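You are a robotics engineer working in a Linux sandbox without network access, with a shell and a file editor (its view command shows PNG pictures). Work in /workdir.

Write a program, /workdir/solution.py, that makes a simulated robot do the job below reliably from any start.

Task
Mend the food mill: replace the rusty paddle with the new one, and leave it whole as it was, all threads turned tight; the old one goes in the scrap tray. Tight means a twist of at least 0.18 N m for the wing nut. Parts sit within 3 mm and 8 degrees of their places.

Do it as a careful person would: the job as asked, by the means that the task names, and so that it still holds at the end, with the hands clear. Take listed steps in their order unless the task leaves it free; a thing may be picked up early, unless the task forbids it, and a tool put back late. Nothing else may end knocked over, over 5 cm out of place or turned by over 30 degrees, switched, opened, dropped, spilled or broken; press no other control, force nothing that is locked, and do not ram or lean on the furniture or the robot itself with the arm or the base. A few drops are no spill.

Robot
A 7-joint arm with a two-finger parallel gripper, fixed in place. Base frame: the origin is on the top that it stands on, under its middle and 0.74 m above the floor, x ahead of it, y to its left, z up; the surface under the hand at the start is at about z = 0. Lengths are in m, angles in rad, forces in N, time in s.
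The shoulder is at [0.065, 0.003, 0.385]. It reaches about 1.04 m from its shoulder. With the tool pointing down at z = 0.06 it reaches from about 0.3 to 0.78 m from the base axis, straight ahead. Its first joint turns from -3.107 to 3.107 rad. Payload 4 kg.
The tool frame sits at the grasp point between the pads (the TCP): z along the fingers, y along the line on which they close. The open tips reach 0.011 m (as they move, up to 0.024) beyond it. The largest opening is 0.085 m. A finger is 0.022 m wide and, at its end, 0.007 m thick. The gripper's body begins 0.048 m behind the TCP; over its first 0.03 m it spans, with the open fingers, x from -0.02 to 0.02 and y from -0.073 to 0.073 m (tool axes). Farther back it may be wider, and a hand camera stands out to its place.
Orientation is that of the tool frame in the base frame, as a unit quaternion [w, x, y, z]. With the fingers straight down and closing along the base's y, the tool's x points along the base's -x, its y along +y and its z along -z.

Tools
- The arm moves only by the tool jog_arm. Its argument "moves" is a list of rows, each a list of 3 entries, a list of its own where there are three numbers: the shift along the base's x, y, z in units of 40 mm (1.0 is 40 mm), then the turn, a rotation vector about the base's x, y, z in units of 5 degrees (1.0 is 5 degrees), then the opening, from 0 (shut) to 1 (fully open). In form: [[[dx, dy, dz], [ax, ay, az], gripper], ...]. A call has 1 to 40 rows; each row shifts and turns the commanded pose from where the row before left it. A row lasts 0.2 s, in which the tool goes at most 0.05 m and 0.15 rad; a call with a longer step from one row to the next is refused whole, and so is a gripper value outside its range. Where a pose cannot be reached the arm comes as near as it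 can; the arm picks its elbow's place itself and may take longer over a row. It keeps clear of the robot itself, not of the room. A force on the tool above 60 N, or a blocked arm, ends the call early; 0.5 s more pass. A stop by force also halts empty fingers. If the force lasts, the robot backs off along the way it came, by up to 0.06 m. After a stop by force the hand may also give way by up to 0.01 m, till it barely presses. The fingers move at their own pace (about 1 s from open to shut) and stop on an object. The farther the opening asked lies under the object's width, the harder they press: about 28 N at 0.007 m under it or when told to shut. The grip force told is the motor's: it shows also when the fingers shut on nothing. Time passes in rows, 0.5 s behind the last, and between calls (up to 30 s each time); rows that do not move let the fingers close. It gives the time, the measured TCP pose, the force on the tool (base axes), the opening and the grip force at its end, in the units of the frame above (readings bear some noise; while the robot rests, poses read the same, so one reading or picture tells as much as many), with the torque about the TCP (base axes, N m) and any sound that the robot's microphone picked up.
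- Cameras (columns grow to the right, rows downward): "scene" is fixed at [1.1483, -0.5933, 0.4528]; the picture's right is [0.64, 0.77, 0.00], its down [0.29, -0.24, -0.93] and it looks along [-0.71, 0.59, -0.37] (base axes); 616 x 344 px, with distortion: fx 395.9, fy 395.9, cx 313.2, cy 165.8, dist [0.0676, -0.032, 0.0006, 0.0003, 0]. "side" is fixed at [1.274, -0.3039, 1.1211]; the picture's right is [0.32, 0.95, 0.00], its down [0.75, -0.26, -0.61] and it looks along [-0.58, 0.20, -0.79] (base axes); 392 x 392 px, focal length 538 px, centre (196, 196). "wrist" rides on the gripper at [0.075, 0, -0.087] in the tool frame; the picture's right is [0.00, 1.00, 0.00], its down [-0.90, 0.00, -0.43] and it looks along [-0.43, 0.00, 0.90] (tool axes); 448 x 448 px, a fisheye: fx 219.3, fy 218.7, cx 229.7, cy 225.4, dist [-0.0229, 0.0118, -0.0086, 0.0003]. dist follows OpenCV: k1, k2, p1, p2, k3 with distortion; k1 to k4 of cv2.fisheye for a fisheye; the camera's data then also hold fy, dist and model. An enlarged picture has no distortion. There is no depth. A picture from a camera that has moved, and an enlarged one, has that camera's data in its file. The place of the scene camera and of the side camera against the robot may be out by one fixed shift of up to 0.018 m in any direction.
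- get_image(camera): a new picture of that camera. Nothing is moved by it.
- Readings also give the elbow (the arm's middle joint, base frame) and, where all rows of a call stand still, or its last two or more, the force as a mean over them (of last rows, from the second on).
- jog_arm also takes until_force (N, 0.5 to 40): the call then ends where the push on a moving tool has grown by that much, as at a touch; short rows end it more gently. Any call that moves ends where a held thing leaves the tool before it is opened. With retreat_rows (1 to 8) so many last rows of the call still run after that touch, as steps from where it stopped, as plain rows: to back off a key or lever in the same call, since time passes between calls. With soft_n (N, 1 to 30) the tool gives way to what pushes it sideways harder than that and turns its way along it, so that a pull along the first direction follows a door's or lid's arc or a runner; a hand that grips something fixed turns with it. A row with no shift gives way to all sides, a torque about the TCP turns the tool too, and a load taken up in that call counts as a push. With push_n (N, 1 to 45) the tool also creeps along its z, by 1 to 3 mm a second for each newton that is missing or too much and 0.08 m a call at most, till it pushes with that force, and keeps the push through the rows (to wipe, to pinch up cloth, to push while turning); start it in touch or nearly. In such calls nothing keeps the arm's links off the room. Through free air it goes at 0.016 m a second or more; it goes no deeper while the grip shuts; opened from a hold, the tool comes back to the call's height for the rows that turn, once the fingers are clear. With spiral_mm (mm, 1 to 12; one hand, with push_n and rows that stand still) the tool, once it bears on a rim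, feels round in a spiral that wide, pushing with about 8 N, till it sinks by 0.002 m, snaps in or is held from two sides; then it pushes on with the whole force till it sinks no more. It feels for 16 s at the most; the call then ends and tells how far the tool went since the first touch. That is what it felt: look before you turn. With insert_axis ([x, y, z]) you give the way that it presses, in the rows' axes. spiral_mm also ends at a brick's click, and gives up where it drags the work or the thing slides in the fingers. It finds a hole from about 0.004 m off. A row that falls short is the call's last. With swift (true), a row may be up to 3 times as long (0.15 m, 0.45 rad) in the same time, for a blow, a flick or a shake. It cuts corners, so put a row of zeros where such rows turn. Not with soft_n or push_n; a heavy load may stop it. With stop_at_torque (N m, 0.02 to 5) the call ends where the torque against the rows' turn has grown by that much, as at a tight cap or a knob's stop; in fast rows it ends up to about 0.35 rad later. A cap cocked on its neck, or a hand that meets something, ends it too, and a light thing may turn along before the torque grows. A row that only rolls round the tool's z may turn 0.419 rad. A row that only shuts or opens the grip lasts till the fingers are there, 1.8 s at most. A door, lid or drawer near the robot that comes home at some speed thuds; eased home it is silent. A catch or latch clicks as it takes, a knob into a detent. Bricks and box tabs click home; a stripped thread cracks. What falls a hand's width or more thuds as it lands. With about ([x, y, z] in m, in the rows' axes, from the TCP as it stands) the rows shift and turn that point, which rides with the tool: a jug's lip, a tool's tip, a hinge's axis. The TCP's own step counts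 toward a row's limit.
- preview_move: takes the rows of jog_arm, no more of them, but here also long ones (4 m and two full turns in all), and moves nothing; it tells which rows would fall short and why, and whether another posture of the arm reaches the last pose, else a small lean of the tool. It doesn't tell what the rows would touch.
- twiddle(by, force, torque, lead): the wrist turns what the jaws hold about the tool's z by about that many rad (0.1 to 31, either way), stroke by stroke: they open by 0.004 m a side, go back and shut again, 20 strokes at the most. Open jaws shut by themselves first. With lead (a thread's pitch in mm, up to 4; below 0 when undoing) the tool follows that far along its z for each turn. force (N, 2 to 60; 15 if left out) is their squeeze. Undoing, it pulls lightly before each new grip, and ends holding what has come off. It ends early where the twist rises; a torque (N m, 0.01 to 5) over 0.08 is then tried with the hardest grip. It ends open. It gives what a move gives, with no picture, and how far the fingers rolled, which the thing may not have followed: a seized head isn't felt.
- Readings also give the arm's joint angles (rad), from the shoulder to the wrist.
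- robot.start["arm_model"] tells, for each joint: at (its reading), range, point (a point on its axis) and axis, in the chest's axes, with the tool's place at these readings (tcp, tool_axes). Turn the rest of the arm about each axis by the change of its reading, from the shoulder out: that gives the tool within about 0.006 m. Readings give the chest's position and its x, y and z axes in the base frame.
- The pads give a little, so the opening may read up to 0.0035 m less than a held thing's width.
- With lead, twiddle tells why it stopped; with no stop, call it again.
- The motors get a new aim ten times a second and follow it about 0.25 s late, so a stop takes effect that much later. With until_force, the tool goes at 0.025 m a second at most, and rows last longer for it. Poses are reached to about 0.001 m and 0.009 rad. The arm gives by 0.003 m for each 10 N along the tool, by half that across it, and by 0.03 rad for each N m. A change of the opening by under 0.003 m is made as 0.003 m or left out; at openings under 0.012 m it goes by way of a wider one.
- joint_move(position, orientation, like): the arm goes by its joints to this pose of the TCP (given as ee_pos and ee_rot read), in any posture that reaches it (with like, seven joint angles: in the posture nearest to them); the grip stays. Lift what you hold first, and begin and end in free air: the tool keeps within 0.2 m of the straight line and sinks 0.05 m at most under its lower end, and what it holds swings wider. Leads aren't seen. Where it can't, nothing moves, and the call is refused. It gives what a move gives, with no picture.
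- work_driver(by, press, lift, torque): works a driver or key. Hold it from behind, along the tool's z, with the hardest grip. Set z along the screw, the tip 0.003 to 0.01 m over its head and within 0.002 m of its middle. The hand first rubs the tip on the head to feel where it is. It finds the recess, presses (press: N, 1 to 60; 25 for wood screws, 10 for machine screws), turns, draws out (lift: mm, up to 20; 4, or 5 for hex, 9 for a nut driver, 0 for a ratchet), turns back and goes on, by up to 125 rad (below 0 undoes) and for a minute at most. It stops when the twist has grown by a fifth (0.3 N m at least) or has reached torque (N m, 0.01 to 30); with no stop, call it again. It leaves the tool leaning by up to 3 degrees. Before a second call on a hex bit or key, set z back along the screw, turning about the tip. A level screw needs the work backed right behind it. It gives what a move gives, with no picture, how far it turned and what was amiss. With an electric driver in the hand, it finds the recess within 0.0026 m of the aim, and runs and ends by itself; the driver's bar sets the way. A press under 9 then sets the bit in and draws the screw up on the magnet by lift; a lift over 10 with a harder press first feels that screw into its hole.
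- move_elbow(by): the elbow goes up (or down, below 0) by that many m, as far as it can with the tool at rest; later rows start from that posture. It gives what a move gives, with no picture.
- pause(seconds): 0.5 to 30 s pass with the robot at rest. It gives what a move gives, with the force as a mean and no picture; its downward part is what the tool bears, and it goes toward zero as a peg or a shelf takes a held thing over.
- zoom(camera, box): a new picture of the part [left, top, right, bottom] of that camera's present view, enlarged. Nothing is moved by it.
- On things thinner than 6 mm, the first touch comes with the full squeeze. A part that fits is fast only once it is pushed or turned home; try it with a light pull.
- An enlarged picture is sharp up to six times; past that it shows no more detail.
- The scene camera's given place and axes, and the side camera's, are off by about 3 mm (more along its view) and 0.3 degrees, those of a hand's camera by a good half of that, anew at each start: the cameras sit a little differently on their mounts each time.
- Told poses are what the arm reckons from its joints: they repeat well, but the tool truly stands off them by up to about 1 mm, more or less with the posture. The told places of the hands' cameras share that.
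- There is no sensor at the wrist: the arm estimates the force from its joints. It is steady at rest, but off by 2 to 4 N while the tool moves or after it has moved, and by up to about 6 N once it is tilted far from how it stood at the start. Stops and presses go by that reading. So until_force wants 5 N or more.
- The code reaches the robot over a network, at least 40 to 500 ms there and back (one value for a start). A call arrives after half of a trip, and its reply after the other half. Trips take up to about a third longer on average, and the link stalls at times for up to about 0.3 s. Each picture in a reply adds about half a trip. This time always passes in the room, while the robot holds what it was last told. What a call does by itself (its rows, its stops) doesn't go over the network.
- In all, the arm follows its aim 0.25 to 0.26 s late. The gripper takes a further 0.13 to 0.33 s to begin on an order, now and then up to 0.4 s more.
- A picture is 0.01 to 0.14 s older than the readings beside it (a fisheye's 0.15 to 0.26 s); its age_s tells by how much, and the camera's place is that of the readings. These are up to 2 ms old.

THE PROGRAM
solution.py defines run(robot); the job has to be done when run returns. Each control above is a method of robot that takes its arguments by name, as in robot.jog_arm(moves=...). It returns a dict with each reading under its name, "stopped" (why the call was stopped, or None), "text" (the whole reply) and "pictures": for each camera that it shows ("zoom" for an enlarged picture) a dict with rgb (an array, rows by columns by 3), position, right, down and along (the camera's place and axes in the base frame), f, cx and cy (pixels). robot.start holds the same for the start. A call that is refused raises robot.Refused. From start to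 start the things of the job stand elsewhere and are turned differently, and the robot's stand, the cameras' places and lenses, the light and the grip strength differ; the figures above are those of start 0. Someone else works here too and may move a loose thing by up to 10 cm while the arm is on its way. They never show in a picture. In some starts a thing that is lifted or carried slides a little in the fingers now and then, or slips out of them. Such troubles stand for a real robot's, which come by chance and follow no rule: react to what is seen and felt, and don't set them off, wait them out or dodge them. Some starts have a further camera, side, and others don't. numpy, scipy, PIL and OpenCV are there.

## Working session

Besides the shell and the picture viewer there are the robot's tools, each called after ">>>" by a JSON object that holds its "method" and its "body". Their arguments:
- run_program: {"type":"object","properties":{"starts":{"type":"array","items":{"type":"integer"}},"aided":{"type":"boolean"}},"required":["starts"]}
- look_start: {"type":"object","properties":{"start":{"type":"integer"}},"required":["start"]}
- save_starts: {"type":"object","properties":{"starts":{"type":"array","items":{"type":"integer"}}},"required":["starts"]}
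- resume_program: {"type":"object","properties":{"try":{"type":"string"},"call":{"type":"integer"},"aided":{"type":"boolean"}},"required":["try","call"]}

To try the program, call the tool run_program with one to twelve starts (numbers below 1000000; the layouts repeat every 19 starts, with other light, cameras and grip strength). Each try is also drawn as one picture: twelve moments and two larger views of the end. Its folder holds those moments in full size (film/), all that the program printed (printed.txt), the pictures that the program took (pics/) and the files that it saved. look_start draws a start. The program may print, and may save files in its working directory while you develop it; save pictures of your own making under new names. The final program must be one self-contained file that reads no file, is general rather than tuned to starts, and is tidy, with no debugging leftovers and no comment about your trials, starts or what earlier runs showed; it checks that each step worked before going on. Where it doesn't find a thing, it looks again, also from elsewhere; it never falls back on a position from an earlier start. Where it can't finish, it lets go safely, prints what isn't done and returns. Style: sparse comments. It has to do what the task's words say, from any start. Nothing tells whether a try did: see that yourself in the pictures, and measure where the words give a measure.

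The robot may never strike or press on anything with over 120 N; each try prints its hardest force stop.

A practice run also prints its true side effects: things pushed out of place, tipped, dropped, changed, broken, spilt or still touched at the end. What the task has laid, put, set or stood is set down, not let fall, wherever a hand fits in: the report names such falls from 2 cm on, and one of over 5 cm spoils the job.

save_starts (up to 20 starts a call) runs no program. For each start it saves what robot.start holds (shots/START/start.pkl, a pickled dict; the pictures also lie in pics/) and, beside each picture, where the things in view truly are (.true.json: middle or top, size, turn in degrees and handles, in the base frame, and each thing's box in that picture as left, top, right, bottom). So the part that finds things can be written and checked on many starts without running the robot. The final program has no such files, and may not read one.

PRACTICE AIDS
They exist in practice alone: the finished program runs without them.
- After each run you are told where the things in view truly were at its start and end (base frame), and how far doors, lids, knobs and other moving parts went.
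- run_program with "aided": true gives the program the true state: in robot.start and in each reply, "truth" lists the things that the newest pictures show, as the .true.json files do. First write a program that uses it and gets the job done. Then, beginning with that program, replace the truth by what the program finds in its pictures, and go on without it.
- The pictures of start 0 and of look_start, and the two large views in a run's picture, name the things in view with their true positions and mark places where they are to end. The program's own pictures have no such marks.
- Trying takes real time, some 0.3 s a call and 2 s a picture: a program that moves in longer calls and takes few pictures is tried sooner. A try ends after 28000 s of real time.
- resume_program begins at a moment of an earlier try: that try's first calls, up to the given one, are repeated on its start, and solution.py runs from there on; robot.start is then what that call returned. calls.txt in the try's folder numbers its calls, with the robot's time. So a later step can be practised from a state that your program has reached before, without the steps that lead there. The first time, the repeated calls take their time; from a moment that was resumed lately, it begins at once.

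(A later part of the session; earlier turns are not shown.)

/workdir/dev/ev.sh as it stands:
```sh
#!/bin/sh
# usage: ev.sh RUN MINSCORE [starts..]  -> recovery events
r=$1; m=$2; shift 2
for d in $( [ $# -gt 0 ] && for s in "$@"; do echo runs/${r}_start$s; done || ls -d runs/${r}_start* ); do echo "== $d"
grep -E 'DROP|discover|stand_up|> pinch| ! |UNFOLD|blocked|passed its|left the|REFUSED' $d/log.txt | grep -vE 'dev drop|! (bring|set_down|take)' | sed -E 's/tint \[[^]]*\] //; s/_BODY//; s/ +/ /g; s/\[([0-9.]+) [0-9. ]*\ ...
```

```bash
cd /workdir && cat src/1_geom.py src/2_see.py
```

```text
"""Replace the rusty paddle of the food mill.

The wrist camera finds every part by fitting a model of its edges. The mill is taken apart onto
free spots of the table and put together again in the order of its leaflet.
"""
from contextlib import suppress
from itertools import product

import cv2
import numpy as np
from scipy.optimize import least_squares
from scipy.spatial import ConvexHull
from scipy.spatial.transform import Rotation

MM = 1e-3
DEG = np.pi / 180
X, Y, Z = np.eye(3)
NIL = np.zeros(3)


class Failed(Exception):
    """A step can't be done."""


class Lost(Failed):
    """The part is no longer in the fingers."""


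class Short(Failed):
    """The arm can't take the pose."""


# Geometry

def wrap(a, period=2 * np.pi):
    return (a + period / 2) % period - period / 2


def square_to(a, b):
    """The angle nearest to b that is whole quarter turns from a."""
    return b + wrap(a - b, np.pi / 2)


def heading(a):
    return np.array([np.cos(a), np.sin(a), 0.0])


def turn(v):
    return Rotation.from_rotvec(v).as_matrix()


def rotvec(R):
    return Rotation.from_matrix(R).as_rotvec()


def flat(v):
    return np.linalg.norm(np.asarray(v)[..., :2], axis=-1)


def steps(half, step):
    n = int(round(half / step))
    return np.arange(-n, n + 1) * step


def lattice(half, step, a=X, b=Y):
    s = steps(half, step)
    return (s[:, None, None] * a + s[None, :, None] * b).reshape(-1, 3)


class Pose:
    def __init__(self, p, R=np.eye(3)):
        self.p, self.R = np.array(p, float), np.array(R, float)

    def __matmul__(self, other):
        if isinstance(other, Pose):
            return Pose(self.p + self.R @ other.p, self.R @ other.R)
        return np.asarray(other) @ self.R.T + self.p

    def __add__(self, shift):
        return Pose(self.p + shift, self.R)

    def inv(self):
        return Pose(-self.R.T @ self.p, self.R.T)

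    def turned(self, v, about=None):
        R, about = turn(v), self.p if about is None else about
        return Pose(about + R @ (self.p - about), R @ self.R)

    @property
    def yaw(self):
        return np.arctan2(self.R[1, 0], self.R[0, 0])

    @property
    def tilt(self):
        return np.arccos(np.clip(self.R[2, 2], -1, 1))


def upright(p, yaw):
    return Pose(p, turn(yaw * Z))


def level(pose):
    return upright(pose.p, pose.yaw)


def near(a, b, distance, angle):
    return np.linalg.norm(a.p - b.p) < distance and np.linalg.norm(rotvec(a.R @ b.R.T)) < angle


def hand(p, yaw, lean=0.0):
    """Fingers down, the camera on the side of yaw, the tips leaning that way."""
    return Pose(p, turn(yaw * Z) @ np.diag([1.0, -1.0, -1.0]) @ turn(lean * Y))


# Edge models, in mm, with the origin under each part's axis

class Edges:
    """Points on lines (from, to, how many, the two faces that meet there); by default always in sight."""

    def __init__(self, lines, true_to=0.15):
        pts, tan, faces = [], [], []
        for a, b, n, *meeting in lines:
            a, b = np.array(a, float), np.array(b, float)
            pts += [a + (b - a) * (k + 0.5) / n for k in range(n)]
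            tan += [(b - a) / n] * n
            faces += [meeting or [Z, -Z]] * n
        self.pts, self.tan, self.faces = np.array(pts) * MM, np.array(tan) * MM, np.array(faces)
        self.sharp = (self.faces[:, 0] * self.faces[:, 1]).sum(1) < 0.7
        self.offsets = (self.faces * self.pts[:, None]).sum(2)
        self.radius, self.true_to = flat(self.pts).max(), true_to * MM
        self.middle = (self.pts.min(0) + self.pts.max(0)) / 2
        self.inner = (self.pts - 2 * MM * self.faces.sum(1))[::5]

    def shown(self, eye):
        """Which points are on an outline or a crease, seen from a place in the part's frame."""
        a, b = (eye @ self.faces[:, k].T > self.offsets[:, k] for k in (0, 1))
        return (a != b) | (a & self.sharp)


def ring(x, z, r, n, spare=0.0, face=None):
    """A level circle, less the arcs within spare of the x axis."""
    out = []
    for a in (np.arange(n) + 0.5) * 2 * np.pi / n:
        p, t = np.array([x, 0, z]) + r * heading(a), np.pi * r / n * heading(a + np.pi / 2)
        if abs(p[1]) >= spare:
            out.append((p - t, p + t, 1))
    return out if face is None else on(face, out)


def on(face, lines):
    """Lines that show only with their face."""
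    return [(*line, face, NIL) for line in lines]


def sides(x0, x1, half, z, n):
    return [((x0, y, z), (x1, y, z), n) for y in (-half, half)]


def across(xs, half, z, n):
    return [((x, -half, z), (x, half, z), n) for x in xs]


def oblong(x0, x1, half, z, nx, ny):
    return sides(x0, x1, half, z, nx) + across((x0, x1), half, z, ny)


def blade():
    v = [51 * heading(k * 30 * DEG) + (3.5 + 1.85 * k) * Z for k in range(11)]
    return [(a, b, 6) for a, b in zip(v, v[1:])] + [(a, a * [0.45, 0.45, 1], 9) for a in (v[0], v[-1])]


def lathe(x, profile, n=16):
    return [[x, 0, z] + r * heading(2 * np.pi * k / n) for r, z in profile for k in range(n)]


def slab(outline, half):
    return [(x, y, z) for x, z in outline for y in (-half, half)]


def solid(spacing, *pieces):
    """The edges of convex pieces, less those that lie in or on another piece."""
    hulls, out = [ConvexHull(piece) for piece in pieces], []
    for hull in hulls:
        for i, k in np.ndindex(*hull.neighbors.shape):
            j = hull.neighbors[i, k]
            one, other = hull.equations[[i, j], :3]
            if j > i and one @ other < 0.9999:
                a, b = hull.points[np.delete(hull.simplices[i], k)]
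                cuts = np.linspace(a, b, int(np.linalg.norm(b - a) / spacing) + 2)
                out += [(p, q, 1, one, other) for p, q in zip(cuts, cuts[1:])
                        if all((h.equations @ np.r_[(p + q) / 2, 1]).max() > 0.3 for h in hulls if h is not hull)]
    return out


RIM = ring(0, 98, 86, 56, spare=16) + ring(0, 98, 80, 56, spare=16)
SQUARE = oblong(-3.55, 3.55, 3.55, 84, 4, 4)
MILL = Edges(RIM + sides(20, 82, 14, 108, 12) + sides(-82, -20, 14, 108, 12)
             + across((-112, 112), 14, 108, 6)
             + [e for x in (-98, 98) for e in ring(x, 119, 7.5, 14) + ring(x, 119, 3.3, 8)])
BRIDGE = Edges(oblong(-112, 112, 14, 10, 32, 10) + ring(0, 10, 8.6, 20)
               + ring(98, 10, 3.7, 14) + ring(-98, 10, 3.7, 14))
CRANK = Edges(sides(-11, 42, 11.9, 11, 18) + across((-11.8,), 11, 11, 12)
              + oblong(-5.6, 5.6, 5.6, 11, 8, 8) + ring(57, 48, 8, 20))
NUT = Edges(ring(0, 11, 7.5, 32, spare=2.6) + ring(0, 11, 3.3, 20)
            + oblong(12, 17, 2, 20, 4, 3) + oblong(-17, -12, 2, 20, 4, 3))
PADDLE = Edges(blade() + SQUARE)
SHAFT = Edges(SQUARE + oblong(-5, 5, 5, 81, 4, 4) + ring(0, 68, 8, 24))
TRAY = Edges(sides(-66, 66, 78.5, 22, 20) + across((-78.5, 78.5), 66, 22, 20))

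WING = [(6.5, 2), (14, 6), (18, 15), (17, 20), (12, 20), (6.5, 10)]
NUT_BODY = Edges(solid(3, lathe(0, [(9, 0), (7.5, 11)]), slab(WING, 2), slab([(-x, z) for x, z in WING], 2))
                 + ring(0, 11, 3.3, 8, face=Z) + ring(0, 0, 3.3, 8, face=-Z), 0.35)
CRANK_BODY = Edges(solid(6, slab([(-12, 0), (69, 0), (69, 11), (-12, 11)], 12),
                         lathe(57, [(8, 11), (11.4, 23), (11.4, 42), (8, 48)]))
                   + on(Z, oblong(-5.6, 5.6, 5.6, 11, 2, 2)) + on(-Z, oblong(-5.6, 5.6, 5.6, 0, 2, 2)), 0.5)
BRIDGE_BODY = Edges(solid(10, slab([(-112, 0), (112, 0), (112, 10), (-112, 10)], 14))
                    + [e for x, r in ((0, 8.6), (98, 3.7), (-98, 3.7))
                       for e in ring(x, 10, r, 6, face=Z) + ring(x, 0, r, 6, face=-Z)], 0.5)
PADDLE_BODY = Edges(blade() + solid(7, lathe(0, [(16, 0), (16, 24), (8, 30)], 12), lathe(0, [(8, 29), (8, 68)], 12),
                                    slab([(-5, 68), (5, 68), (5, 82), (-5, 82)], 5)), 0.5)


# Vision

class View:
    """A wrist picture with the pose of its camera and of the tool."""

    def __init__(self, pic, mount, error, gap):
        self.pic, self.gap = pic, gap
        self.rgb = np.asarray(pic['rgb'], np.float32)
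        self.smooth = cv2.GaussianBlur(self.rgb, (0, 0), 0.8)
        self.told = camera_pose(pic)
        self.tool = self.told @ mount.inv()
        self.correct(error)

    def correct(self, error):
        self.pose = self.told @ Pose(error[:3], turn(error[3:]))

    def project(self, P):
        return project(self.pic, self.pose, P)

    def scale(self, p):
        """Pixels per metre at a point."""
        uv = self.project(p + MM * np.array([NIL, X, Y]))
        return np.sqrt(abs(np.linalg.det(uv[1:] - uv[0]))) / MM

    def sees(self, P):
        """Which points are in the picture and not behind the gripper."""
        h, w = self.rgb.shape[:2]
        uv = self.project(P)
        seen = ((uv > 3) & (uv < [w - 4, h - 4])).all(-1)
        if self.pic.get('model') == 'fisheye':
            seen &= flat(uv - [self.pic['cx'], self.pic['cy']]) < 0.5 * w
        to_tool = self.tool.inv()
        eye = to_tool @ self.pose.p
        ray = to_tool @ P - eye
        tip = fingertip(self.gap) + MM
        for x in (11.5 * MM, 0.0, -11.5 * MM):
            t = (x - eye[0]) / np.minimum(ray[..., 0], -1e-9)
            y, z = abs(eye[1] + t * ray[..., 1]), eye[2] + t * ray[..., 2]
            out = y - self.gap / 2
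            finger = (z < tip) & (out > -0.7 * MM) & (out < 9 * MM + 0.7 * (tip - z))
            inner = np.where(z > -0.055, np.minimum(self.gap / 2, 0.01 + 0.75 * (z + 0.055)), -1)
            seen &= ~((t < 1) & (finger | ((z < -10 * MM) & (y > inner) & (y < 0.09))))
        return seen

    def behind(self, P, points):
        """Which of P are hidden by a thing with these points."""
        mask = np.zeros(self.rgb.shape[:2], np.uint8)
        cv2.fillConvexPoly(mask, cv2.convexHull(self.project(points).astype(np.int32)), 1)
        return self.sample(cv2.dilate(mask, np.ones((15, 15))), self.project(P)) > 0

    def sample(self, image, uv):
        h, w = image.shape[:2]
        i = np.rint(uv).astype(int)
        return image[i[..., 1].clip(0, h - 1), i[..., 0].clip(0, w - 1)]

    def outline(self, model, pose):
        """Pixels and normals of the model's edges, and which of them show."""
        P = pose @ model.pts
        uv = self.project(P)
        t = self.project(P + 0.1 * model.tan @ pose.R.T) - uv
        t /= flat(t)[:, None] + 1e-12
        return uv, t[:, ::-1] * [1, -1], self.sees(P) & model.shown(pose.inv() @ self.pose.p)

    def grain(self, sigma):
        """Edge directions as complex numbers of doubled angle, near 1 in size on a clear edge."""
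        image = cv2.GaussianBlur(self.rgb, (0, 0), sigma)
        g = (cv2.Sobel(image, cv2.CV_32F, 1, 0) + 1j * cv2.Sobel(image, cv2.CV_32F, 0, 1)) / 8
        return (g * g).sum(2) / ((abs(g) ** 2).sum(2) + (7 / sigma) ** 2)

    def search(self, model, poses, shifts, step):
        """The best of the poses at each shift, as (score, pose), the best first."""
        grain = self.grain(np.clip(0.45 * step * self.scale(poses[0].p), 0.8, 12))
        best, which = np.full(len(shifts), -1.0), np.zeros(len(shifts), int)
        thin = slice(None, None, 2 if len(model.pts) > 100 else 1)
        for k, pose in enumerate(poses):
            _, n, seen = (a[thin] for a in self.outline(model, pose))
            want = np.conj(n[seen] @ [1, 1j]) ** 2
            for i in range(0, len(shifts), 2000):
                P = shifts[i:i + 2000, None] + (pose @ model.pts[thin][seen])
                score = (self.sample(grain, self.project(P)) * want).real.sum(1)
                score /= max(seen.sum(), 0.4 * len(seen))
                better = np.flatnonzero(score > best[i:i + 2000])
                best[i + better], which[i + better] = score[better], k
        return [(best[i], poses[which[i]] + shifts[i]) for i in np.argsort(-best)[:400]]

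    def support(self, model, P, R, grain, alike):
        """How well edge directions and colours bear out the model at many poses."""
        shown = model.shown(np.einsum('nji,nj->ni', R, self.pose.p - P))
        which = np.nonzero(shown)[0]
        a, b = (self.project((P[:, None] + pts @ R.transpose(0, 2, 1))[shown])
                for pts in (model.pts, model.pts + 0.1 * model.tan))
        t = (b - a) @ [1, 1j] + 1e-9
        agree = -(self.sample(grain, a) * np.conj(t) ** 2).real / abs(t)
        share = self.sample(alike, self.project(P[:, None] + model.inner @ R.transpose(0, 2, 1))).mean(1)
        return np.bincount(which, agree, len(P)) / (np.bincount(which, abs(t), len(P)) + 1e-9) + 0.4 * share

    def snap(self, model, pose, reach):
        """For each model point the nearest clear edge along its normal, with a weight."""
        uv, normal, seen = self.outline(model, pose)
        s = np.arange(-reach - 1.5, reach + 1.6, 0.5)
        along = normal[:, ::-1] * [1, -1]
        profile = 0
        for side in (-1.5, 0, 1.5):
            at = ((uv + side * along)[:, None] + s[:, None] * normal[:, None]).astype(np.float32)
            profile += cv2.remap(self.smooth, at[..., 0], at[..., 1], cv2.INTER_LINEAR,
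                                 borderMode=cv2.BORDER_REPLICATE) / 3
        g, s = np.linalg.norm(profile[:, 4:] - profile[:, :-4], axis=2) / 2, s[2:-2]
        peak = (g[:, 1:-1] >= g[:, :-2]) & (g[:, 1:-1] > g[:, 2:])
        worth = peak * np.sqrt(g[:, 1:-1]) * np.exp(-(s[1:-1] / reach) ** 2)
        k, i = worth.argmax(1) + 1, np.arange(len(uv))
        a, b, c = g[i, k - 1], g[i, k], g[i, k + 1]
        shift = (s[k] + 0.25 * (a - c) / np.minimum(a - 2 * b + c, -1e-6)).clip(-reach, reach)
        weight = seen * (worth.max(1) > 0) * b ** 2 / (b ** 2 + 16)
        return uv + shift[:, None] * normal, normal, weight

    def misfit(self, model, pose, snapped):
        uv, normal, weight = snapped
        return ((self.project(pose @ model.pts) - uv) * normal).sum(1).clip(-99, 99) * weight

    def score(self, model, pose):
        """The share of the model's edges that the picture bears out."""
        uv, normal, seen = self.outline(model, pose)
        slack = max(1.0, model.true_to * self.scale(pose.p))
        snapped = self.snap(model, pose, 3 * slack)
        close = np.exp(-0.5 * (flat(snapped[0] - uv) / slack) ** 2)
        grain = self.sample(self.grain(1.0), snapped[0]) * np.conj(normal @ [1, 1j]) ** 2
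        least = 0.4 * model.shown(pose.inv() @ self.pose.p).sum()
        return (seen * close * grain.real.clip(0, 1)).sum() / max(seen.sum(), least)

    def match(self, model, poses, shifts, step, play, axes=np.eye(3), tries=3):
        """Searches, refines the best few places and gives the best as (score, pose)."""
        found = distinct(self.search(model, poses, shifts, step), 2.5 * step, tries)
        return max((refine([self], model, pose, play, axes, 1.2 * step) for _, pose in found),
                   key=lambda f: f[0])

    def chroma(self, P):
        return chroma(self.sample(self.smooth, self.project(P)))


def chroma(rgb):
    """A colour with the brightness taken out."""
    return (rgb - rgb.mean(-1, keepdims=True)) / (rgb.mean(-1, keepdims=True) + 10)


def likeness(colours, tint):
    return np.exp(-0.5 * ((colours - tint) ** 2).sum(-1) / (0.07 + 0.13 * np.linalg.norm(tint)) ** 2)


def camera_pose(pic):
    axes = np.array([pic['right'], pic['down'], pic['along']], float).T
    return Pose(pic['position'], Rotation.from_matrix(axes).as_matrix())


def project(pic, camera, P):
    q = (np.asarray(P) - camera.p) @ camera.R
    x, y, z = q[..., 0], q[..., 1], q[..., 2]
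    if pic.get('model') == 'fisheye':
        k, r = pic['dist'], np.hypot(x, y) + 1e-12
        t = np.arctan2(r, z)
        s = np.minimum(t, 1.2) ** 2
        g = t * (1 + s * (k[0] + s * (k[1] + s * (k[2] + s * k[3])))) / r
    else:
        g = 1 / np.maximum(z, 1e-3)
    return np.stack([pic['f'] * g * x + pic['cx'], pic.get('fy', pic['f']) * g * y + pic['cy']], -1)


def fingertip(gap):
    """How far the tips reach beyond the TCP at an opening."""
    return np.interp(gap, [0.0, 0.03, 0.05, 0.07, 0.085], [0.024, 0.0235, 0.0212, 0.0165, 0.011])


def refine(views, model, pose, play, axes=np.eye(3), slack=1.5 * MM):
    """Gives (score, pose); play is how far the pose may be off along and about the axes, in mm and deg."""
    unit = np.array(play) * np.repeat([MM, DEG], 3)

    def at(x):
        return pose.turned(axes @ (x * unit)[3:]) + axes @ (x * unit)[:3]

    x = np.zeros(6)
    for reach in np.geomspace(max(3.0, slack * views[0].scale(pose.p)), 2.0, 4):
        snapped = [view.snap(model, at(x), reach) for view in views]
        soft = 0.35 * reach

        def cost(x):
            r = np.concatenate([view.misfit(model, at(x), s) for view, s in zip(views, snapped)])
            return np.r_[np.sign(r) * soft * np.sqrt(np.log1p((r / soft) ** 2)), x]

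        x = least_squares(cost, x, method='lm', max_nfev=60).x
    return np.mean([view.score(model, at(x)) for view in views]), at(x)


def discover(views, model, tint, p, spread, grounds, rng):
    """Finds a part that lies any way up near a point, on the table or on one of the grounds, which
    give a height for each place. Gives (score, pose), the best first."""
    pts = model.pts - model.middle
    levers = np.sqrt((pts ** 2).sum(1).mean() - (pts ** 2).mean(0))
    corners = pts[ConvexHull(pts).vertices]
    alike = [likeness(chroma(view.smooth), tint) for view in views]

    def rate(P, R, grains):
        P[:, 2] = np.maximum(P[:, 2], -(R[:, 2] @ corners.T).min(1))
        P = P - R @ model.middle
        return np.concatenate([sum(view.support(model, P[i:i + 2000], R[i:i + 2000], *images)
                                   for view, *images in zip(views, grains, alike))
                               for i in range(0, len(P), 2000)])

    def judge(P, R):
        score, pose = refine(views, model, Pose(P - R @ model.middle, R), (3, 3, 3, 5, 5, 5))
        share = np.mean([likeness(view.chroma(pose @ model.inner), tint) for view in views])
        return score * min(share / 0.5, 1), pose

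    n = 30000
    R = Rotation.from_quat(rng.normal(size=(n, 4))).as_matrix()
    tips = np.c_[rng.uniform(0, 2 * np.pi, n), rng.normal(0, 0.15, n), np.pi / 2 * rng.integers(4, size=n)]
    R[::2] = Rotation.from_euler('ZYX', tips[::2]).as_matrix()
    P = np.c_[p[:2] + rng.normal(0, spread / 2, (n, 2)), np.zeros(n)]
    for ground, some in zip(grounds, np.array_split(np.arange(n), len(grounds) + 1)):
        Q = P[some, None] + pts[::3] @ R[some].transpose(0, 2, 1)
        P[some, 2] = (ground(Q) - Q[..., 2]).max(1)
    size = np.clip(model.radius / 8, 2.5 * MM, 6 * MM)
    for blur, climbers, tries in ((size, 300, 8), (size / 2, 60, 24), (size / 5, 12, 60)):
        grains = [view.grain(max(0.8, 0.6 * blur * view.scale(p))) for view in views]
        worth = rate(P, R, grains)
        keep = np.argsort(-worth)[:climbers]
        P, R, worth = P[keep], R[keep], worth[keep]
        for stride in np.geomspace(1.2 * blur, 0.3 * blur, 10):
            P2 = np.repeat(P, tries, 0) + rng.normal(0, stride, (climbers * tries, 3))
            spins = rng.normal(0, stride, P2.shape) / levers
            spins[::4] = rng.integers(12, size=(len(P2) // 4, 1)) * 30 * DEG * Z
            R2 = np.repeat(R, tries, 0) @ turn(spins)
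            worth2 = rate(P2, R2, grains)
            best = worth2.reshape(climbers, tries).argmax(1) + tries * np.arange(climbers)
            up = worth2[best] > worth
            P[up], R[up], worth[up] = P2[best[up]], R2[best[up]], worth2[best[up]]
    return sorted((judge(P[i], R[i]) for i in np.argsort(-worth)[:4]), key=lambda f: -f[0])


def distinct(found, apart, n):
    kept = []
    for score, pose in found:
        if len(kept) < n and all(np.linalg.norm(pose.p - k.p) > apart for _, k in kept):
            kept.append((score, pose))
    return kept


def redness(colours):
    return colours @ [1, -2, 1]


def yellowness(colours):
    return np.minimum(colours[..., 0], colours[..., 1]) - colours[..., 2]


def mill_guesses(view):
    """Places where a round rim has a long red bar across it."""
    spots = view.pose.p * [1, 1, 0] + lattice(0.6, 5 * MM)
    spots = spots[view.sees(spots + 0.1 * Z)]
    spots = spots[(redness(view.chroma(spots[:, None] + 0.108 * Z + lattice(0.03, 0.015))) > 0.2).any(1)]
    if not len(spots):
        return []
    below = view.pose.p * [1, 1, 0]
    rims = view.search(Edges(ring(0, 98, 86, 48)), [Pose(below)], spots - below, 5 * MM)
    bar = np.array([[x, y, 108] for x in np.r_[-84:-20:8, 28:92:8] for y in (-7, 7, -26, 26)]) * MM
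    found = []
    for score, rim in distinct(rims, 8 * MM, 40):
        for yaw in np.arange(0, 180, 3) * DEG:
            pose = upright(rim.p, yaw)
            red = redness(view.chroma(pose @ bar)).clip(0, 0.3).reshape(-1, 2, 2).mean((0, 2)) / 0.3
            found.append((score + red[0] - red[1], pose))
    return [f for f in distinct(sorted(found, key=lambda f: -f[0]), 0.05, 2) if f[0] > 0.8]


def calibrate(views, poses):
    """The camera's error on its mount and the mill's pose, from views all round the mill."""
    unit = np.array([2 * MM] * 3 + [0.2 * DEG] * 3 + [0.02, 0.02, 0.1])
    middle = upright(np.mean([p.p for p in poses], 0) * [1, 1, 0], poses[0].yaw)

    def apply(x):
        for view in views:
            view.correct((x * unit)[:6])
        return middle.turned(x[8] * unit[8] * Z) + np.r_[(x * unit)[6:8], 0]

    x = np.zeros(9)
    for reach in (2.0, 2.5, 2.0):
        snapped = [view.snap(MILL, pose, reach) for view, pose in zip(views, poses)]

        def cost(x):
            mill = apply(x)
            return np.concatenate([v.misfit(MILL, mill, s) for v, s in zip(views, snapped)] + [x])

        x = least_squares(cost, x, loss='soft_l1', f_scale=0.7).x
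        poses = [apply(x)] * len(views)
    return (x * unit)[:6], poses[0]
```

```bash
cd /workdir && dev/ev.sh 023 0.3 10 12 13 15 16 | cut -c1-130 | head -120
```

```text
== runs/023_start10
(2 weak) 170 306 > UNFOLD [ 1.36 -0.25 -0.12 2.31 -0.03 1.07 0.06]
(1 weak) 174 314 > UNFOLD [ 1.23 -0.24 -0.22 2.31 -0.06 1.07 0.11]
182 334 discover NUT 0.48 (407,379,63 y-71 t73) p [47, 48, 49]
(2 weak) 207 388 discover NUT 0.47 (407,379,63 y-71 t73) p [59, 60, 61]
(1 weak) 219 416 discover NUT 0.62 (397,312,108 y45 t0) p [65, 66, 67]
(1 weak) 231 445 discover NUT 0.35 (390,408,107 y-109 t80) p [71, 72, 73]
(2 weak) 249 490 discover NUT 0.32 (452,466,106 y-172 t85) p [80, 81, 82]
(1 weak) 255 505 > pinch first wing nut
(2 weak) 280 567 discover NUT 0.47 (407,379,63 y108 t73) p [93, 94, 95]
293 592 discover NUT 0.46 (407,379,63 y-71 t73) p [99, 100, 101]
(1 weak) 305 622 discover NUT 0.31 (403,381,70 y-59 t75) p [105, 106, 107]
(1 weak) 317 652 discover NUT 0.37 (405,380,67 y-68 t84) p [111, 112, 113]
(1 weak) 329 681 discover NUT 0.61 (396,312,108 y45 t0) p [117, 118, 119]
(3 weak) 347 727 > pinch first wing nut
(2 weak) 372 790 discover NUT 0.48 (407,379,63 y-71 t73) p [136, 137, 138]
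385 817 discover NUT 0.47 (407,379,63 y-71 t73) p [142, 143, 144]
(1 weak) 397 845 discover NUT 0.49 (407,379,63 y109 t73) p [148, 149, 150]
397 845 > pinch first wing nut
(2 weak) 421 907 discover NUT 0.48 (407,379,63 y-71 t73) p [158, 159, 160]
434 931 discover NUT 0.46 (407,379,63 y-71 t73) p [164, 165, 166]
(1 weak) 446 955 discover NUT 0.49 (407,379,63 y109 t73) p [170, 171, 172]
446 955 > pinch first wing nut
(2 weak) 471 1016 discover NUT 0.47 (407,379,64 y-71 t73) p [180, 181, 182]
484 1041 discover NUT 0.48 (407,379,63 y-71 t73) p [186, 187, 188]
(1 weak) 496 1069 discover NUT 0.31 (390,378,87 y13 t71) p [192, 193, 194]
(1 weak) 508 1098 discover NUT 0.36 (390,408,105 y-111 t80) p [198, 199, 200]
(1 weak) 520 1125 discover NUT 0.33 (473,295,102 y52 t77) p [204, 205, 206]
(2 weak) 538 1170 discover NUT 0.31 (548,369,91 y-88 t62) p [213, 214, 215]
538 1170 > pinch first wing nut
(2 weak) 563 1226 discover NUT 0.49 (407,379,63 y-71 t73) p [223, 224, 225]
563 1226 > pinch first wing nut
(1 weak) 576 1268 ! DEV TIME LIMIT
== runs/023_start12
148 264 DROP first wing nut (501,219,142 y-73 t0) r 107
158 280 discover NUT 0.57 (471,223,9 y-89 t98) p [38, 39, 40]
158 280 > pinch first wing nut
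164 304 > stand_up first wing nut
179 343 discover NUT 0.61 (520,506,0 y47 t0) p [42, 43, 44]
190 368 DROP first wing nut (519,289,142 y75 t0) r 86
(7 weak) 249 501 discover NUT 0.49 (502,259,108 y0 t1) p [74, 75, 76]
255 517 discover NUT 0.59 (502,259,108 y-0 t0) p [77, 78, 79]
(6 weak) 291 604 > pinch first wing nut
297 632 jog_arm {} n 10 [458 270 150.2] F [ 1 -0 -0.4] T -0.28 gap 0 | stopped in row 9: the held thing left the tool; the command
297 632 ! lift Lost it slipped out of the fingers
306 648 discover NUT 0.64 (419,362,0 y159 t0) p [99, 100, 101]
319 675 DROP first wing nut (567,303,142 y142 t0) r 55
(3 weak) 354 749 discover NUT 0.32 (600,313,41 y176 t93) p [119, 120, 121]
(9 weak) 423 917 > UNFOLD [ 1.58 -0.28 0.03 2.33 0.01 1.09 -0.02]
427 925 > UNFOLD [ 1.24 -0.29 -0.22 2.34 -0.06 1.09 0.13]
430 933 > UNFOLD [ 1.33 -0.07 -0.39 2.18 -0.02 1.03 0.04]
434 940 > UNFOLD [ 1.33 -0.07 -0.39 2.18 -0.03 1.03 0.04]
437 947 > UNFOLD [ 1.33 -0.12 -0.39 2.14 -0.05 1.12 0.08]
(1 weak) 441 954 ! hunt Failed the first wing nut is nowhere to be seen
442 961 > UNFOLD [ 1.34 -0.12 -0.38 2.13 -0.05 1.12 0.07]
(3 weak) 604 1245 discover NUT 0.48 (593,291,55 y99 t121) p [195, 196, 197]
(1 weak) 616 1272 discover NUT 0.48 (593,291,56 y100 t121) p [201, 202, 203]
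(7 weak) 658 1375 > pinch first wing nut
(1 weak) 677 1419 discover NUT 0.47 (593,291,56 y99 t121) p [229, 230, 231]
690 1442 discover NUT 0.48 (593,291,57 y99 t121) p [235, 236, 237]
(10 weak) 750 1579 > pinch first wing nut
(3 weak) 781 1652 discover NUT 0.42 (593,291,56 y99 t121) p [278, 279, 280]
794 1676 discover NUT 0.44 (593,291,56 y-80 t121) p [284, 285, 286]
795 1682 ! DEV TIME LIMIT
== runs/023_start13
141 290 DROP first wing nut (190,530,142 y-40 t0) r 75
151 308 discover NUT 0.34 (-2,350,12 y-77 t94) p [38, 39, 40]
(1 weak) 163 340 discover NUT 0.58 (160,501,108 y-90 t0) p [44, 45, 46]
(2 weak) 188 399 discover NUT 0.43 (177,616,55 y-73 t95) p [56, 57, 58]
(1 weak) 200 430 discover NUT 0.31 (176,525,103 y-137 t64) p [62, 63, 64]
206 446 discover NUT 0.48 (176,615,56 y-74 t99) p [65, 66, 67]
(5 weak) 236 524 > pinch first wing nut
(2 weak) 261 593 discover NUT 0.51 (177,615,56 y-75 t99) p [90, 91, 92]
261 593 > pinch first wing nut
(1 weak) 280 644 discover NUT 0.36 (-1,344,13 y-78 t94) p [97, 98, 99]
(1 weak) 286 661 > pinch first wing nut
300 699 discover NUT 0.36 (-14,412,17 y-17 t93) p [104, 105, 106]
306 715 discover NUT 0.35 (-2,349,13 y-79 t93) p [107, 108, 109]
(1 weak) 312 732 > pinch first wing nut
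(1 weak) 331 782 discover NUT 0.36 (-14,412,17 y42 t95) p [117, 118, 119]
(1 weak) 350 826 discover NUT 0.48 (177,614,56 y-75 t99) p [126, 127, 128]
(9 weak) 404 967 > pinch first wing nut
417 1003 discover NUT 0.31 (-17,425,14 y100 t91) p [157, 158, 159]
423 1016 discover NUT 0.32 (-4,360,13 y-78 t93) p [160, 161, 162]
(1 weak) 429 1031 > pinch first wing nut
(1 weak) 448 1079 discover NUT 0.37 (-14,412,17 y50 t94) p [170, 171, 172]
454 1096 discover NUT 0.49 (177,614,56 y-75 t99) p [173, 174, 175]
454 1096 > pinch first wing nut
(1 weak) 473 1146 discover NUT 0.34 (-4,359,14 y-79 t93) p [180, 181, 182]
479 1163 discover NUT 0.49 (177,614,56 y-75 t99) p [183, 184, 185]
479 1163 > pinch first wing nut
(2 weak) 504 1230 discover NUT 0.47 (177,615,57 y-76 t99) p [193, 194, 195]
517 1258 discover NUT 0.53 (177,614,56 y-75 t99) p [199, 200, 201]
517 1258 > pinch first wing nut
530 1294 ! DEV TIME LIMIT
== runs/023_start15
144 247 jog_arm {} n 8 [517 16 164.6] F [-1 -1 -1. ] T -0.05 gap 0 | stopped in row 7: the held thing left the tool; the commanded
153 261 discover NUT 0.55 (429,85,0 y-111 t0) p [38, 39, 40]
164 284 DROP first wing nut (471,-59,141 y-119 t0) r 77
(2 weak) 188 335 > UNFOLD [-1.09 -0.14 -0.64 2.22 -0 1.04 0.18]
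192 342 > UNFOLD [-0.47 -0.12 -0.11 2.23 -0.02 1.03 0.04]
197 351 > UNFOLD [-0.27 -0.11 -0.22 2.22 -0.04 1.03 0.06]
201 358 discover NUT 0.32 (376,-114,13 y-43 t92) p [55, 56, 57]
201 358 > UNFOLD [-0.13 -0.12 -0 2.22 -0.02 1.03 0.03]
(10 weak) 280 547 > UNFOLD [ 0 -0.03 -0.43 2.13 -0.02 1.03 0.03]
284 553 > UNFOLD [ 0.88 -0.03 -0.15 2.14 -0.01 1.03 0.02]
287 561 > UNFOLD [ 0.97 -0.16 -0.22 2 -0.04 0.89 0.06]
(1 weak) 291 568 > UNFOLD [ 1.06 -0.16 -0.14 2.41 -0.03 0.89 0.05]
294 583 > UNFOLD [ 1.16 -0.33 -0.18 2.35 -0.07 1.11 0.15]
298 591 > UNFOLD [ 1.21 -0.32 -0.15 2.36 -0.05 1 0.12]
301 599 > UNFOLD [ 1.28 -0.11 -0.33 2.21 -0.04 1.04 0.07]
305 606 > UNFOLD [ 1.27 -0 -0.34 2 -0.04 1.04 0.08]
308 613 > UNFOLD [ 1 -0.15 -0.34 2.16 -0.06 1.11 0 ]
(1 weak) 312 620 > UNFOLD [ 1.32 -0.14 -0.33 2.16 -0.05 1.12 0.09]
315 634 > UNFOLD [ 1.19 -0.28 -0.14 2.33 -0.04 1.09 0.08]
319 642 > UNFOLD [ 1.14 -0.28 -0.17 2.34 -0.05 1.08 0.11]
322 649 > UNFOLD [ 1.27 -0.07 -0.28 2.18 -0.03 1.03 0.04]
326 657 > UNFOLD [ 1.27 -0.07 -0.29 2.18 -0.02 1.03 0.05]
329 664 > UNFOLD [ 1.29 -0.16 -0.32 2.19 -0.06 1 0 ]
(1 weak) 333 670 ! hunt Failed the first wing nut is nowhere to be seen
```

```bash
cd /workdir && grep -n -A14 '> pinch' runs/023_start1/log.txt | cut -c1-210 | head -70
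```

```text
131:[ 171  321.3] > pinch first wing nut
132-[ 173  334.1]   settled [0.72 0.2  0.13] [-0.07 -0.16  0.  ] at (686.6,-136.5,119.4 y29.5 t175.0) roll 42
133-[ 174  339.4]     jog_arm {'until_force': 9} n 23 [ 680.5 -141.1   29.4] F [0.5 1.  1.6] T 0.03 gap 33.7 |  | 
134-[ 175  341.2]   grip 0 gap 15.6 F [0.2 1.  1.8] T 0.04 j [-0.39  1.31 -0.52  0.92  0.64  1.11  0.4 ]
135-[ 175  341.2] > lift 
136-[ 176  343.9] > stand_up first wing nut
137-[ 179  353.8]     jog_arm {'until_force': 6} n 19 [687.7 -22.9  30. ] F [0.  0.  1.5] T 0.13 gap 15.6 | stopped in row 19: the force on the tool changed by as much as was asked; the commanded po | 
138-[ 179  353.8] > release 
139-[ 180  355.6]   grip 45 gap 44.9 F [0.2 0.2 1.2] T 0.13 j [-0.2   1.3  -0.44  0.91  0.48  1.12 -0.2 ]
140-[ 182  360.2] > hunt first wing nut
141-[ 190  371.4]   discover NUT_BODY [0.57 0.57 0.56 0.56] (685.8,-22.6,0.9 y-0.1 t0.3) tint [ 0.02  0.   -0.03] near [686. -22.   0.] pics [49, 50, 51]
142-[ 191  371.4]   match NUT 0.89 (685.9,-22.6,0.1 y-0.1 t0.0) pic 52
143-[ 191  371.4] > take first wing nut
144-[ 191  371.4]   plan ('(0.0,0.0,25.5 y0.0 t180.0)', 46)
145-[ 193  381.3]   match NUT 0.89 (685.5,-22.7,0.2 y-0.0 t0.0) pic 53
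--
182:[ 314  668.1] > pinch first wing nut
183-[ 316  682.1]   settled [ 0.42 -0.75 -0.43] [0.06 0.2  0.07] at (604.9,-175.1,154.8 y49.1 t175.0) roll 67
184-[ 317  687.2]     jog_arm {'until_force': 9} n 23 [ 603.  -182.3   82.7] F [-0.6  0.3  1.4] T 0.06 gap 54.4 | stopped in row 22: the force on the tool changed by as much as was asked; the commanded po | 
185-[ 318  688.6] > hunt first wing nut
186-[ 326  703.4]   discover NUT_BODY [0.26 0.26 0.26 0.26] (306.7,-286.4,13.6 y-179.1 t79.8) tint [ 0.02  0.   -0.03] near [ 350. -238.    0.] pics [112, 113, 114]
187-[ 332  719.1]   discover NUT_BODY [0.31 0.28 0.23 0.22] (305.3,-286.5,22.7 y134.4 t89.9) tint [ 0.02  0.   -0.03] near [ 320. -226.    0.] pics [115, 116, 117]
188-[ 338  737.3]   discover NUT_BODY [0.01 0.   0.   0.  ] (427.2,450.2,20.4 y-43.3 t166.0) tint [ 0.02  0.   -0.03] near [448. 387.   0.] pics [118, 119, 120]
189-[ 344  753.8]   discover NUT_BODY [0.41 0.41 0.41 0.4 ] (589.3,-193.1,53.3 y-42.5 t94.4) tint [ 0.02  0.   -0.03] near [ 596. -186.    0.] pics [121, 122, 123]
190-[ 351  770.2]   match TRAY 0.50 (667.9,-322.9,0.0 y-30.9 t0.1) pic 124
191-[ 351  770.2]   match TRAY 0.73 (681.3,-330.5,0.0 y-30.8 t0.1) pic 125
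192-[ 351  770.2]   match TRAY 0.81 (680.7,-331.9,-0.0 y-31.0 t0.1) pic 126
193-[ 357  780.9]   discover NUT_BODY [0.42 0.42 0.42 0.41] (589.3,-193.2,52.9 y-42.7 t94.4) tint [ 0.02  0.   -0.03] near [ 596. -186.    0.] pics [127, 128, 129]
194-[ 363  795.3]   discover NUT_BODY [0.42 0.42 0.42 0.42] (589.2,-193.2,53.6 y137.2 t96.6) tint [ 0.02  0.   -0.03] near [ 613. -205.    0.] pics [130, 131, 132]
195-[ 369  809.7]   discover NUT_BODY [0.48 0.48 0.46 0.41] (589.3,-193.3,52.7 y-42.2 t97.5) tint [ 0.02  0.   -0.03] near [ 573. -165.    0.] pics [133, 134, 135]
196-[ 375  824.2]   discover NUT_BODY [0.17 0.15 0.15 0.14] (578.7,-263.8,66.4 y164.1 t128.6) tint [ 0.02  0.   -0.03] near [ 573. -245.    0.] pics [136, 137, 138]
--
205:[ 417  927.5] > pinch first wing nut
206-[ 420  940.6]   settled [ 0.19 -0.08 -0.33] [ 0.24  0.08 -0.24] at (610.7,-168.3,153.0 y49.3 t170.0) roll 66
207-[ 421  945.4]     jog_arm {'until_force': 9} n 23 [ 604.4 -177.3   84.9] F [0.3 0.5 2.2] T 0.0 gap 46.4 | stopped in row 21: the force on the tool changed by as much as was asked; the commanded po | 
208-[ 422  946.9] > hunt first wing nut
209-[ 430  961.5]   discover NUT_BODY [0.23 0.19 0.17 0.17] (307.1,-285.7,16.8 y-176.6 t80.3) tint [ 0.02  0.   -0.03] near [ 350. -241.    0.] pics [161, 162, 163]
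210-[ 436  975.1]   discover NUT_BODY [0.28 0.27 0.27 0.27] (307.1,-288.5,14.0 y-46.9 t90.2) tint [ 0.02  0.   -0.03] near [ 318. -229.    0.] pics [164, 165, 166]
211-[ 442  990.7]   discover NUT_BODY [0. 0. 0. 0.] (501.3,374.6,3.9 y135.1 t102.4) tint [ 0.02  0.   -0.03] near [448. 386.   0.] pics [167, 168, 169]
212-[ 448 1006.0]   discover NUT_BODY [0.45 0.44 0.39 0.39] (589.1,-193.3,54.2 y-42.8 t97.2) tint [ 0.02  0.   -0.03] near [ 596. -186.    0.] pics [170, 171, 172]
213-[ 455 1021.5]   match TRAY 0.49 (683.8,-322.9,0.0 y-30.7 t0.1) pic 173
214-[ 455 1021.5]   match TRAY 0.73 (680.5,-330.2,0.0 y-30.6 t0.1) pic 174
215-[ 455 1021.5]   match TRAY 0.81 (680.6,-331.9,-0.0 y-30.9 t0.1) pic 175
216-[ 461 1032.0]   discover NUT_BODY [0.44 0.41 0.41 0.36] (589.3,-193.5,53.9 y-42.2 t97.0) tint [ 0.02  0.   -0.03] near [ 596. -186.    0.] pics [176, 177, 178]
217-[ 467 1046.1]   discover NUT_BODY [0.42 0.41 0.36 0.22] (589.3,-193.3,53.4 y-42.5 t96.5) tint [ 0.02  0.   -0.03] near [ 613. -205.    0.] pics [179, 180, 181]
218-[ 473 1060.8]   discover NUT_BODY [0.47 0.47 0.39 0.34] (588.9,-193.5,52.7 y-42.2 t97.6) tint [ 0.02  0.   -0.03] near [ 573. -165.    0.] pics [182, 183, 184]
219-[ 479 1075.2]   discover NUT_BODY [0.16 0.14 0.13 0.12] (577.9,-264.1,60.1 y167.7 t99.6) tint [ 0.02  0.   -0.03] near [ 573. -245.    0.] pics [185, 186, 187]
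--
228:[ 521 1180.0] > pinch first wing nut
229-[ 524 1195.6]   settled [-0.28  0.12 -0.48] [-0.17  0.49 -0.14] at (646.4,-126.5,124.2 y49.4 t135.0) roll 62
230-[ 525 1197.8]     jog_arm {'until_force': 9} n 23 [ 637.5 -134.8  112.4] F [-1.4  3.7  3.3] T 0.16 gap 54.4 | stopped in row 8: the force on the tool changed by as much as was asked; the commanded pos | 
231-[ 526 1199.2] > hunt first wing nut
232-[ 534 1214.9]   discover NUT_BODY [0.26 0.17 0.16 0.13] (320.8,-302.6,14.4 y-48.1 t87.4) tint [ 0.02  0.   -0.03] near [ 348. -243.    0.] pics [210, 211, 212]
233-[ 540 1229.2]   discover NUT_BODY [0.31 0.3  0.25 0.22] (306.2,-287.9,13.5 y114.4 t91.3) tint [ 0.02  0.   -0.03] near [ 316. -231.    0.] pics [213, 214, 215]
234-[ 546 1246.5]   discover NUT_BODY [0.01 0.   0.   0.  ] (472.4,404.4,24.2 y-45.3 t174.8) tint [ 0.02  0.   -0.03] near [448. 386.   0.] pics [216, 217, 218]
235-[ 552 1264.5]   discover NUT_BODY [0.44 0.44 0.38 0.38] (589.2,-193.4,54.1 y-42.5 t97.1) tint [ 0.02  0.   -0.03] near [ 595. -186.    0.] pics [219, 220, 221]
236-[ 559 1279.7]   match TRAY 0.49 (683.8,-323.2,0.0 y-30.3 t0.1) pic 222
237-[ 559 1279.7]   match TRAY 0.75 (680.7,-330.6,0.0 y-30.9 t0.1) pic 223
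238-[ 559 1279.7]   match TRAY 0.80 (681.1,-332.0,-0.0 y-30.9 t0.1) pic 224
239-[ 565 1290.2]   discover NUT_BODY [0.45 0.4  0.39 0.37] (589.1,-193.2,53.4 y-42.5 t97.2) tint [ 0.02  0.   -0.03] near [ 595. -186.    0.] pics [225, 226, 227]
240-[ 571 1304.4]   discover NUT_BODY [0.4  0.37 0.37 0.37] (589.2,-193.3,53.5 y-42.8 t96.2) tint [ 0.02  0.   -0.03] near [ 613. -205.    0.] pics [228, 229, 230]
241-[ 577 1317.2]   discover NUT_BODY [0.48 0.47 0.47 0.45] (589.1,-193.3,53.3 y137.7 t97.7) tint [ 0.02  0.   -0.03] near [ 573. -165.    0.] pics [231, 232, 233]
242-[ 583 1331.3]   discover NUT_BODY [0.16 0.15 0.14 0.12] (580.1,-263.5,63.2 y168.3 t113.3) tint [ 0.02  0.   -0.03] near [ 573. -245.    0.] pics [234, 235, 236]
--
246:[ 595 1358.7] > pinch first wing nut
247-[ 598 1371.3]   settled [ 0.36 -0.16 -0.28] [-0.36 -0.24 -0.22] at (604.6,-175.2,154.3 y49.7 t175.0) roll 68
248-[ 599 1376.3]     jog_arm {'until_force': 9} n 23 [ 603.9 -182.8   82.1] F [-0.6  1.7  2.9] T -0.04 gap 53.6 | stopped in row 22: the force on the tool changed by as much as was asked; the commanded po | 
249-[ 600 1377.8] > hunt first wing nut
250-[ 608 1392.5]   discover NUT_BODY [0.29 0.29 0.25 0.2 ] (320.4,-301.0,12.6 y-47.2 t79.4) tint [ 0.02  0.   -0.03] near [ 350. -240.    0.] pics [244, 245, 246]
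251-[ 609 1400.0] ! DEV TIME LIMIT
```

```bash
cd /workdir && for s in 12 2 16 15 5; do echo == $s; grep -E -B1 -A3 '> pinch' runs/023_start$s/log.txt | grep -E 'plan|settled|jog_arm|grip' | tail -n 12 | cut -c1-150; grep -E ' cal ' runs/023_start$s/log.txt | cut -c1-150; done; ls runs/023_start12 runs/023_start12/film
```

```text
== 12
[ 162  300.7]     jog_arm {'until_force': 9} n 23 [454.2 222.   22.8] F [-1.1 -0.1  0.6] T -0.08 gap 54.0 |  | 
[ 163  302.2]   grip 0 gap 15.1 F [0.2 1.5 4.2] T -0.12 j [ 0.12  1.08 -0.67  1.98  1.59  0.64  1.23]
[ 291  604.6]   plan ('(-13.7,-5.8,15.6 y-57.1 t94.0)', 36)
[ 294  623.1]   settled [-0.06  0.08 -0.03] [ 0.   -0.17  0.14] at (420.6,279.9,189.3 y165.7 t135.0) roll 128
[ 295  628.2]     jog_arm {'until_force': 9} n 23 [483.1 263.2 124. ] F [1.6 1.1 0.6] T -0.37 gap 36.4 |  | 
[ 296  629.8]   grip 0 gap 29.9 F [ 0.7 -1.1  1.3] T -0.35 j [1.22 0.9  0.33 2.09 1.72 0.5  0.18]
[ 658 1375.6]   plan ('(0.8,12.4,8.7 y56.6 t63.0)', 53)
[ 661 1387.9]   settled [-0.38  0.44 -0.44] [0.08 0.2  0.06] at (614.6,298.0,151.8 y26.7 t175.0) roll -2
[ 662 1392.3]     jog_arm {'until_force': 9} n 23 [610.7 292.7  88. ] F [ 0.8 -4.7  1.7] T -0.14 gap 53.3 | stopped in row 19: the force on the tool c
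[ 750 1579.3]   plan ('(0.6,12.9,9.8 y53.6 t68.1)', 45)
[ 753 1591.8]   settled [ 0.04 -0.64 -0.41] [ 0.01 -0.13 -0.03] at (622.8,300.9,151.4 y25.0 t170.0) roll -3
[ 754 1596.1]     jog_arm {'until_force': 9} n 23 [612.7 294.6  88.3] F [-0.2 -1.2  1.6] T -0.28 gap 45.4 | stopped in row 19: the force on the tool c
[  11   20.3]   cal True [ 0.7  -0.65 -1.59 -0.05  0.02  0.01] (600.2,259.7,0.0 y-0.2 t0.0)
== 2
[ 379  840.6]   plan ('(2.0,-12.6,21.2 y155.4 t115.8)', 50)
[ 382  855.8]   settled [-0.24 -0.68 -0.24] [-0.06  0.06  0.01] at (541.3,-151.7,160.6 y-83.9 t155.0) roll -66
[ 383  859.6]     jog_arm {'until_force': 9} n 23 [ 538.5 -131.2  115.5] F [-1.4 -2.2  4. ] T -0.04 gap 50.4 | stopped in row 16: the force on the too
[ 422  950.9]   plan ('(7.1,-11.0,20.3 y-116.5 t111.8)', 51)
[ 426  963.1]   settled [ 0.15 -0.37  0.55] [ 0.08 -0.09 -0.17] at (507.9,-129.1,164.2 y36.2 t160.0) roll 52
[ 427  966.7]     jog_arm {'until_force': 9} n 23 [ 522.1 -119.5  119.7] F [-2.3 -0.5  1.9] T -0.17 gap 51.6 | stopped in row 15: the force on the too
[ 454 1025.8]   plan ('(2.0,-12.6,21.3 y-24.9 t116.0)', 50)
[ 456 1040.2]   settled [ 0.4   0.27 -0.71] [ 0.05 -0.17  0.57] at (541.4,-151.7,160.9 y96.2 t155.0) roll 114
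[ 457 1043.9]     jog_arm {'until_force': 9} n 23 [ 539.2 -131.3  116.1] F [-2.4 -0.4  3.2] T -0.06 gap 50.4 | stopped in row 16: the force on the too
[ 497 1134.4]   plan ('(-5.7,13.0,15.9 y17.5 t93.4)', 50)
[ 499 1147.3]   settled [ 0.32  0.19 -1.35] [ 0.16  0.01 -0.33] at (536.7,-107.6,171.5 y-84.2 t180.0) roll -71
[ 500 1151.0]     jog_arm {'until_force': 9} n 23 [ 537.  -108.   118.7] F [-2.7  0.3  2.4] T 0.03 gap 50.4 | stopped in row 16: the force on the tool
[  12   24.2]   cal True [-1.26 -0.25  1.34 -0.15  0.14  0.07] (572.1,-63.2,0.0 y134.9 t0.0)
== 16
[ 258  543.5]   plan ('(5.8,12.8,9.3 y-17.3 t83.8)', 35)
[ 261  557.6]   settled [-0.14  0.68  0.33] [ 0.01 -0.05 -0.  ] at (422.0,362.4,156.7 y83.4 t165.0) roll 38
[ 262  561.8]     jog_arm {'until_force': 9} n 23 [421.9 345.1  98. ] F [ 2.9 -2.4 -0.2] T -0.14 gap 34.8 | stopped in row 18: the force on the tool c
[ 379  854.2]   plan ('(0.8,12.9,10.3 y86.3 t69.9)', 54)
[ 382  866.7]   settled [-0.33 -0.46  0.09] [-0.05 -0.02  0.07] at (405.5,332.3,157.5 y8.5 t170.0) roll -35
[ 383  869.4]     jog_arm {'until_force': 9} n 23 [410.1 333.  129.8] F [ 0.2 -1.1  0.1] T -0.13 gap 54.4 | stopped in row 10: the force on the tool c
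[ 488 1114.3]   plan ('(5.6,13.0,9.4 y163.5 t84.0)', 35)
[ 490 1128.9]   settled [ 0.21 -0.49  0.1 ] [-0.05  0.16 -0.23] at (422.2,362.4,156.5 y-96.7 t165.0) roll -142
[ 491 1133.4]     jog_arm {'until_force': 9} n 23 [423.3 342.3  92.5] F [ 2.1 -1.7 -0.8] T -0.16 gap 35.5 | stopped in row 19: the force on the tool c
[ 542 1251.8]   plan ('(8.0,12.0,10.1 y-27.7 t87.0)', 43)
[ 544 1264.6]   settled [ 0.48 -0.71 -0.56] [-0.09  0.19  0.28] at (423.9,379.4,149.9 y83.5 t155.0) roll 37
[ 545 1267.5]     jog_arm {'until_force': 9} n 23 [423.4 365.8 122.8] F [ 0.5 -0.7  0.1] T -0.12 gap 43.2 | stopped in row 11: the force on the tool c
[  11   22.0]   cal True [ 1.06 -0.71 -1.34 -0.05  0.05  0.01] (450.7,310.1,0.0 y0.1 t0.0)
== 15
[ 577 1159.9]   plan ('(4.8,-11.8,20.7 y112.1 t114.2)', 52)
[ 579 1169.1]   settled [-0.53  0.63 -0.06] [ 0.25  0.05 -0.28] at (497.0,-78.5,165.3 y-28.4 t180.0) roll -18
[ 580 1174.2]     jog_arm {'until_force': 9} n 23 [500.3 -79.   79.5] F [ 2.5 -1.6  5.9] T 0.3 gap 52.4 |  | 
[  11   19.5]   cal True [ 0.66  1.63  2.08  0.   -0.16 -0.04] (538.1,-98.4,0.0 y135.0 t0.0)
== 5
[ 180  389.8]   settled [-0.26 -0.29 -0.42] [0.43 0.22 0.12] at (603.1,-5.1,116.2 y80.0 t165.0) roll 81
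[ 181  395.5]     jog_arm {'until_force': 9} n 23 [601.4 -23.7  32.9] F [ 1.6 -0.4 -0.7] T -0.23 gap 34.1 | stopped in row 23: the force on the tool c
[ 213  473.7]   plan ('(5.0,-0.0,28.8 y-180.0 t160.0)', 34)
[ 215  489.2]   settled [-0.19 -0.9  -0.05] [-0.05 -0.23  0.2 ] at (595.5,3.9,113.4 y-85.0 t160.0) roll -85
[ 216  494.6]     jog_arm {'until_force': 9} n 23 [598.9 -21.5  37.1] F [ 3.3  0.1 -0.5] T -0.32 gap 34.3 | stopped in row 23: the force on the tool c
[ 248  573.7]   plan ('(4.4,-2.3,28.8 y-30.0 t160.0)', 38)
[ 250  588.5]   settled [-0.45  0.02  0.69] [-0.12  0.39 -0.3 ] at (613.2,0.7,113.4 y65.0 t160.0) roll 65
[ 251  593.9]     jog_arm {'until_force': 9} n 23 [599.5 -27.   29.2] F [ 2.2 -1.8 -0.1] T -0.36 gap 39.1 |  | 
[ 252  595.9]   grip 0 gap 14.9 F [ 2.7 -1.9  1.3] T -0.28 j [-0.03  1.18 -0.3   1.27  0.68  1.03  0.58]
[ 658 1551.0]   plan ('(0.7,-13.4,18.8 y48.1 t105.7)', 53)
[ 661 1566.4]   settled [ 0.16 -0.38 -0.58] [-0.14 -0.44 -0.12] at (600.1,-93.4,160.0 y89.8 t170.0) roll 100
[ 662 1571.1]     jog_arm {'until_force': 9} n 23 [ 598.7 -107.8   92.6] F [-0.8 -2.7  0.3] T -0.04 gap 53.3 | stopped in row 19: the force on the too
[  12   24.8]   cal True [-0.38  0.91 -6.59  0.11  0.14  0.1 ] (573.0,-135.0,0.0 y134.8 t0.0)
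runs/023_start12:
calls.txt
film
film.png
fits.pkl
log.txt
pics
printed.txt
solution.py

runs/023_start12/film:
00_0s.png
01_55s.png
02_93s.png
03_153s.png
04_244s.png
05_395s.png
06_555s.png
07_773s.png
08_962s.png
09_1189s.png
10_1396s.png
11_1683s.png
```

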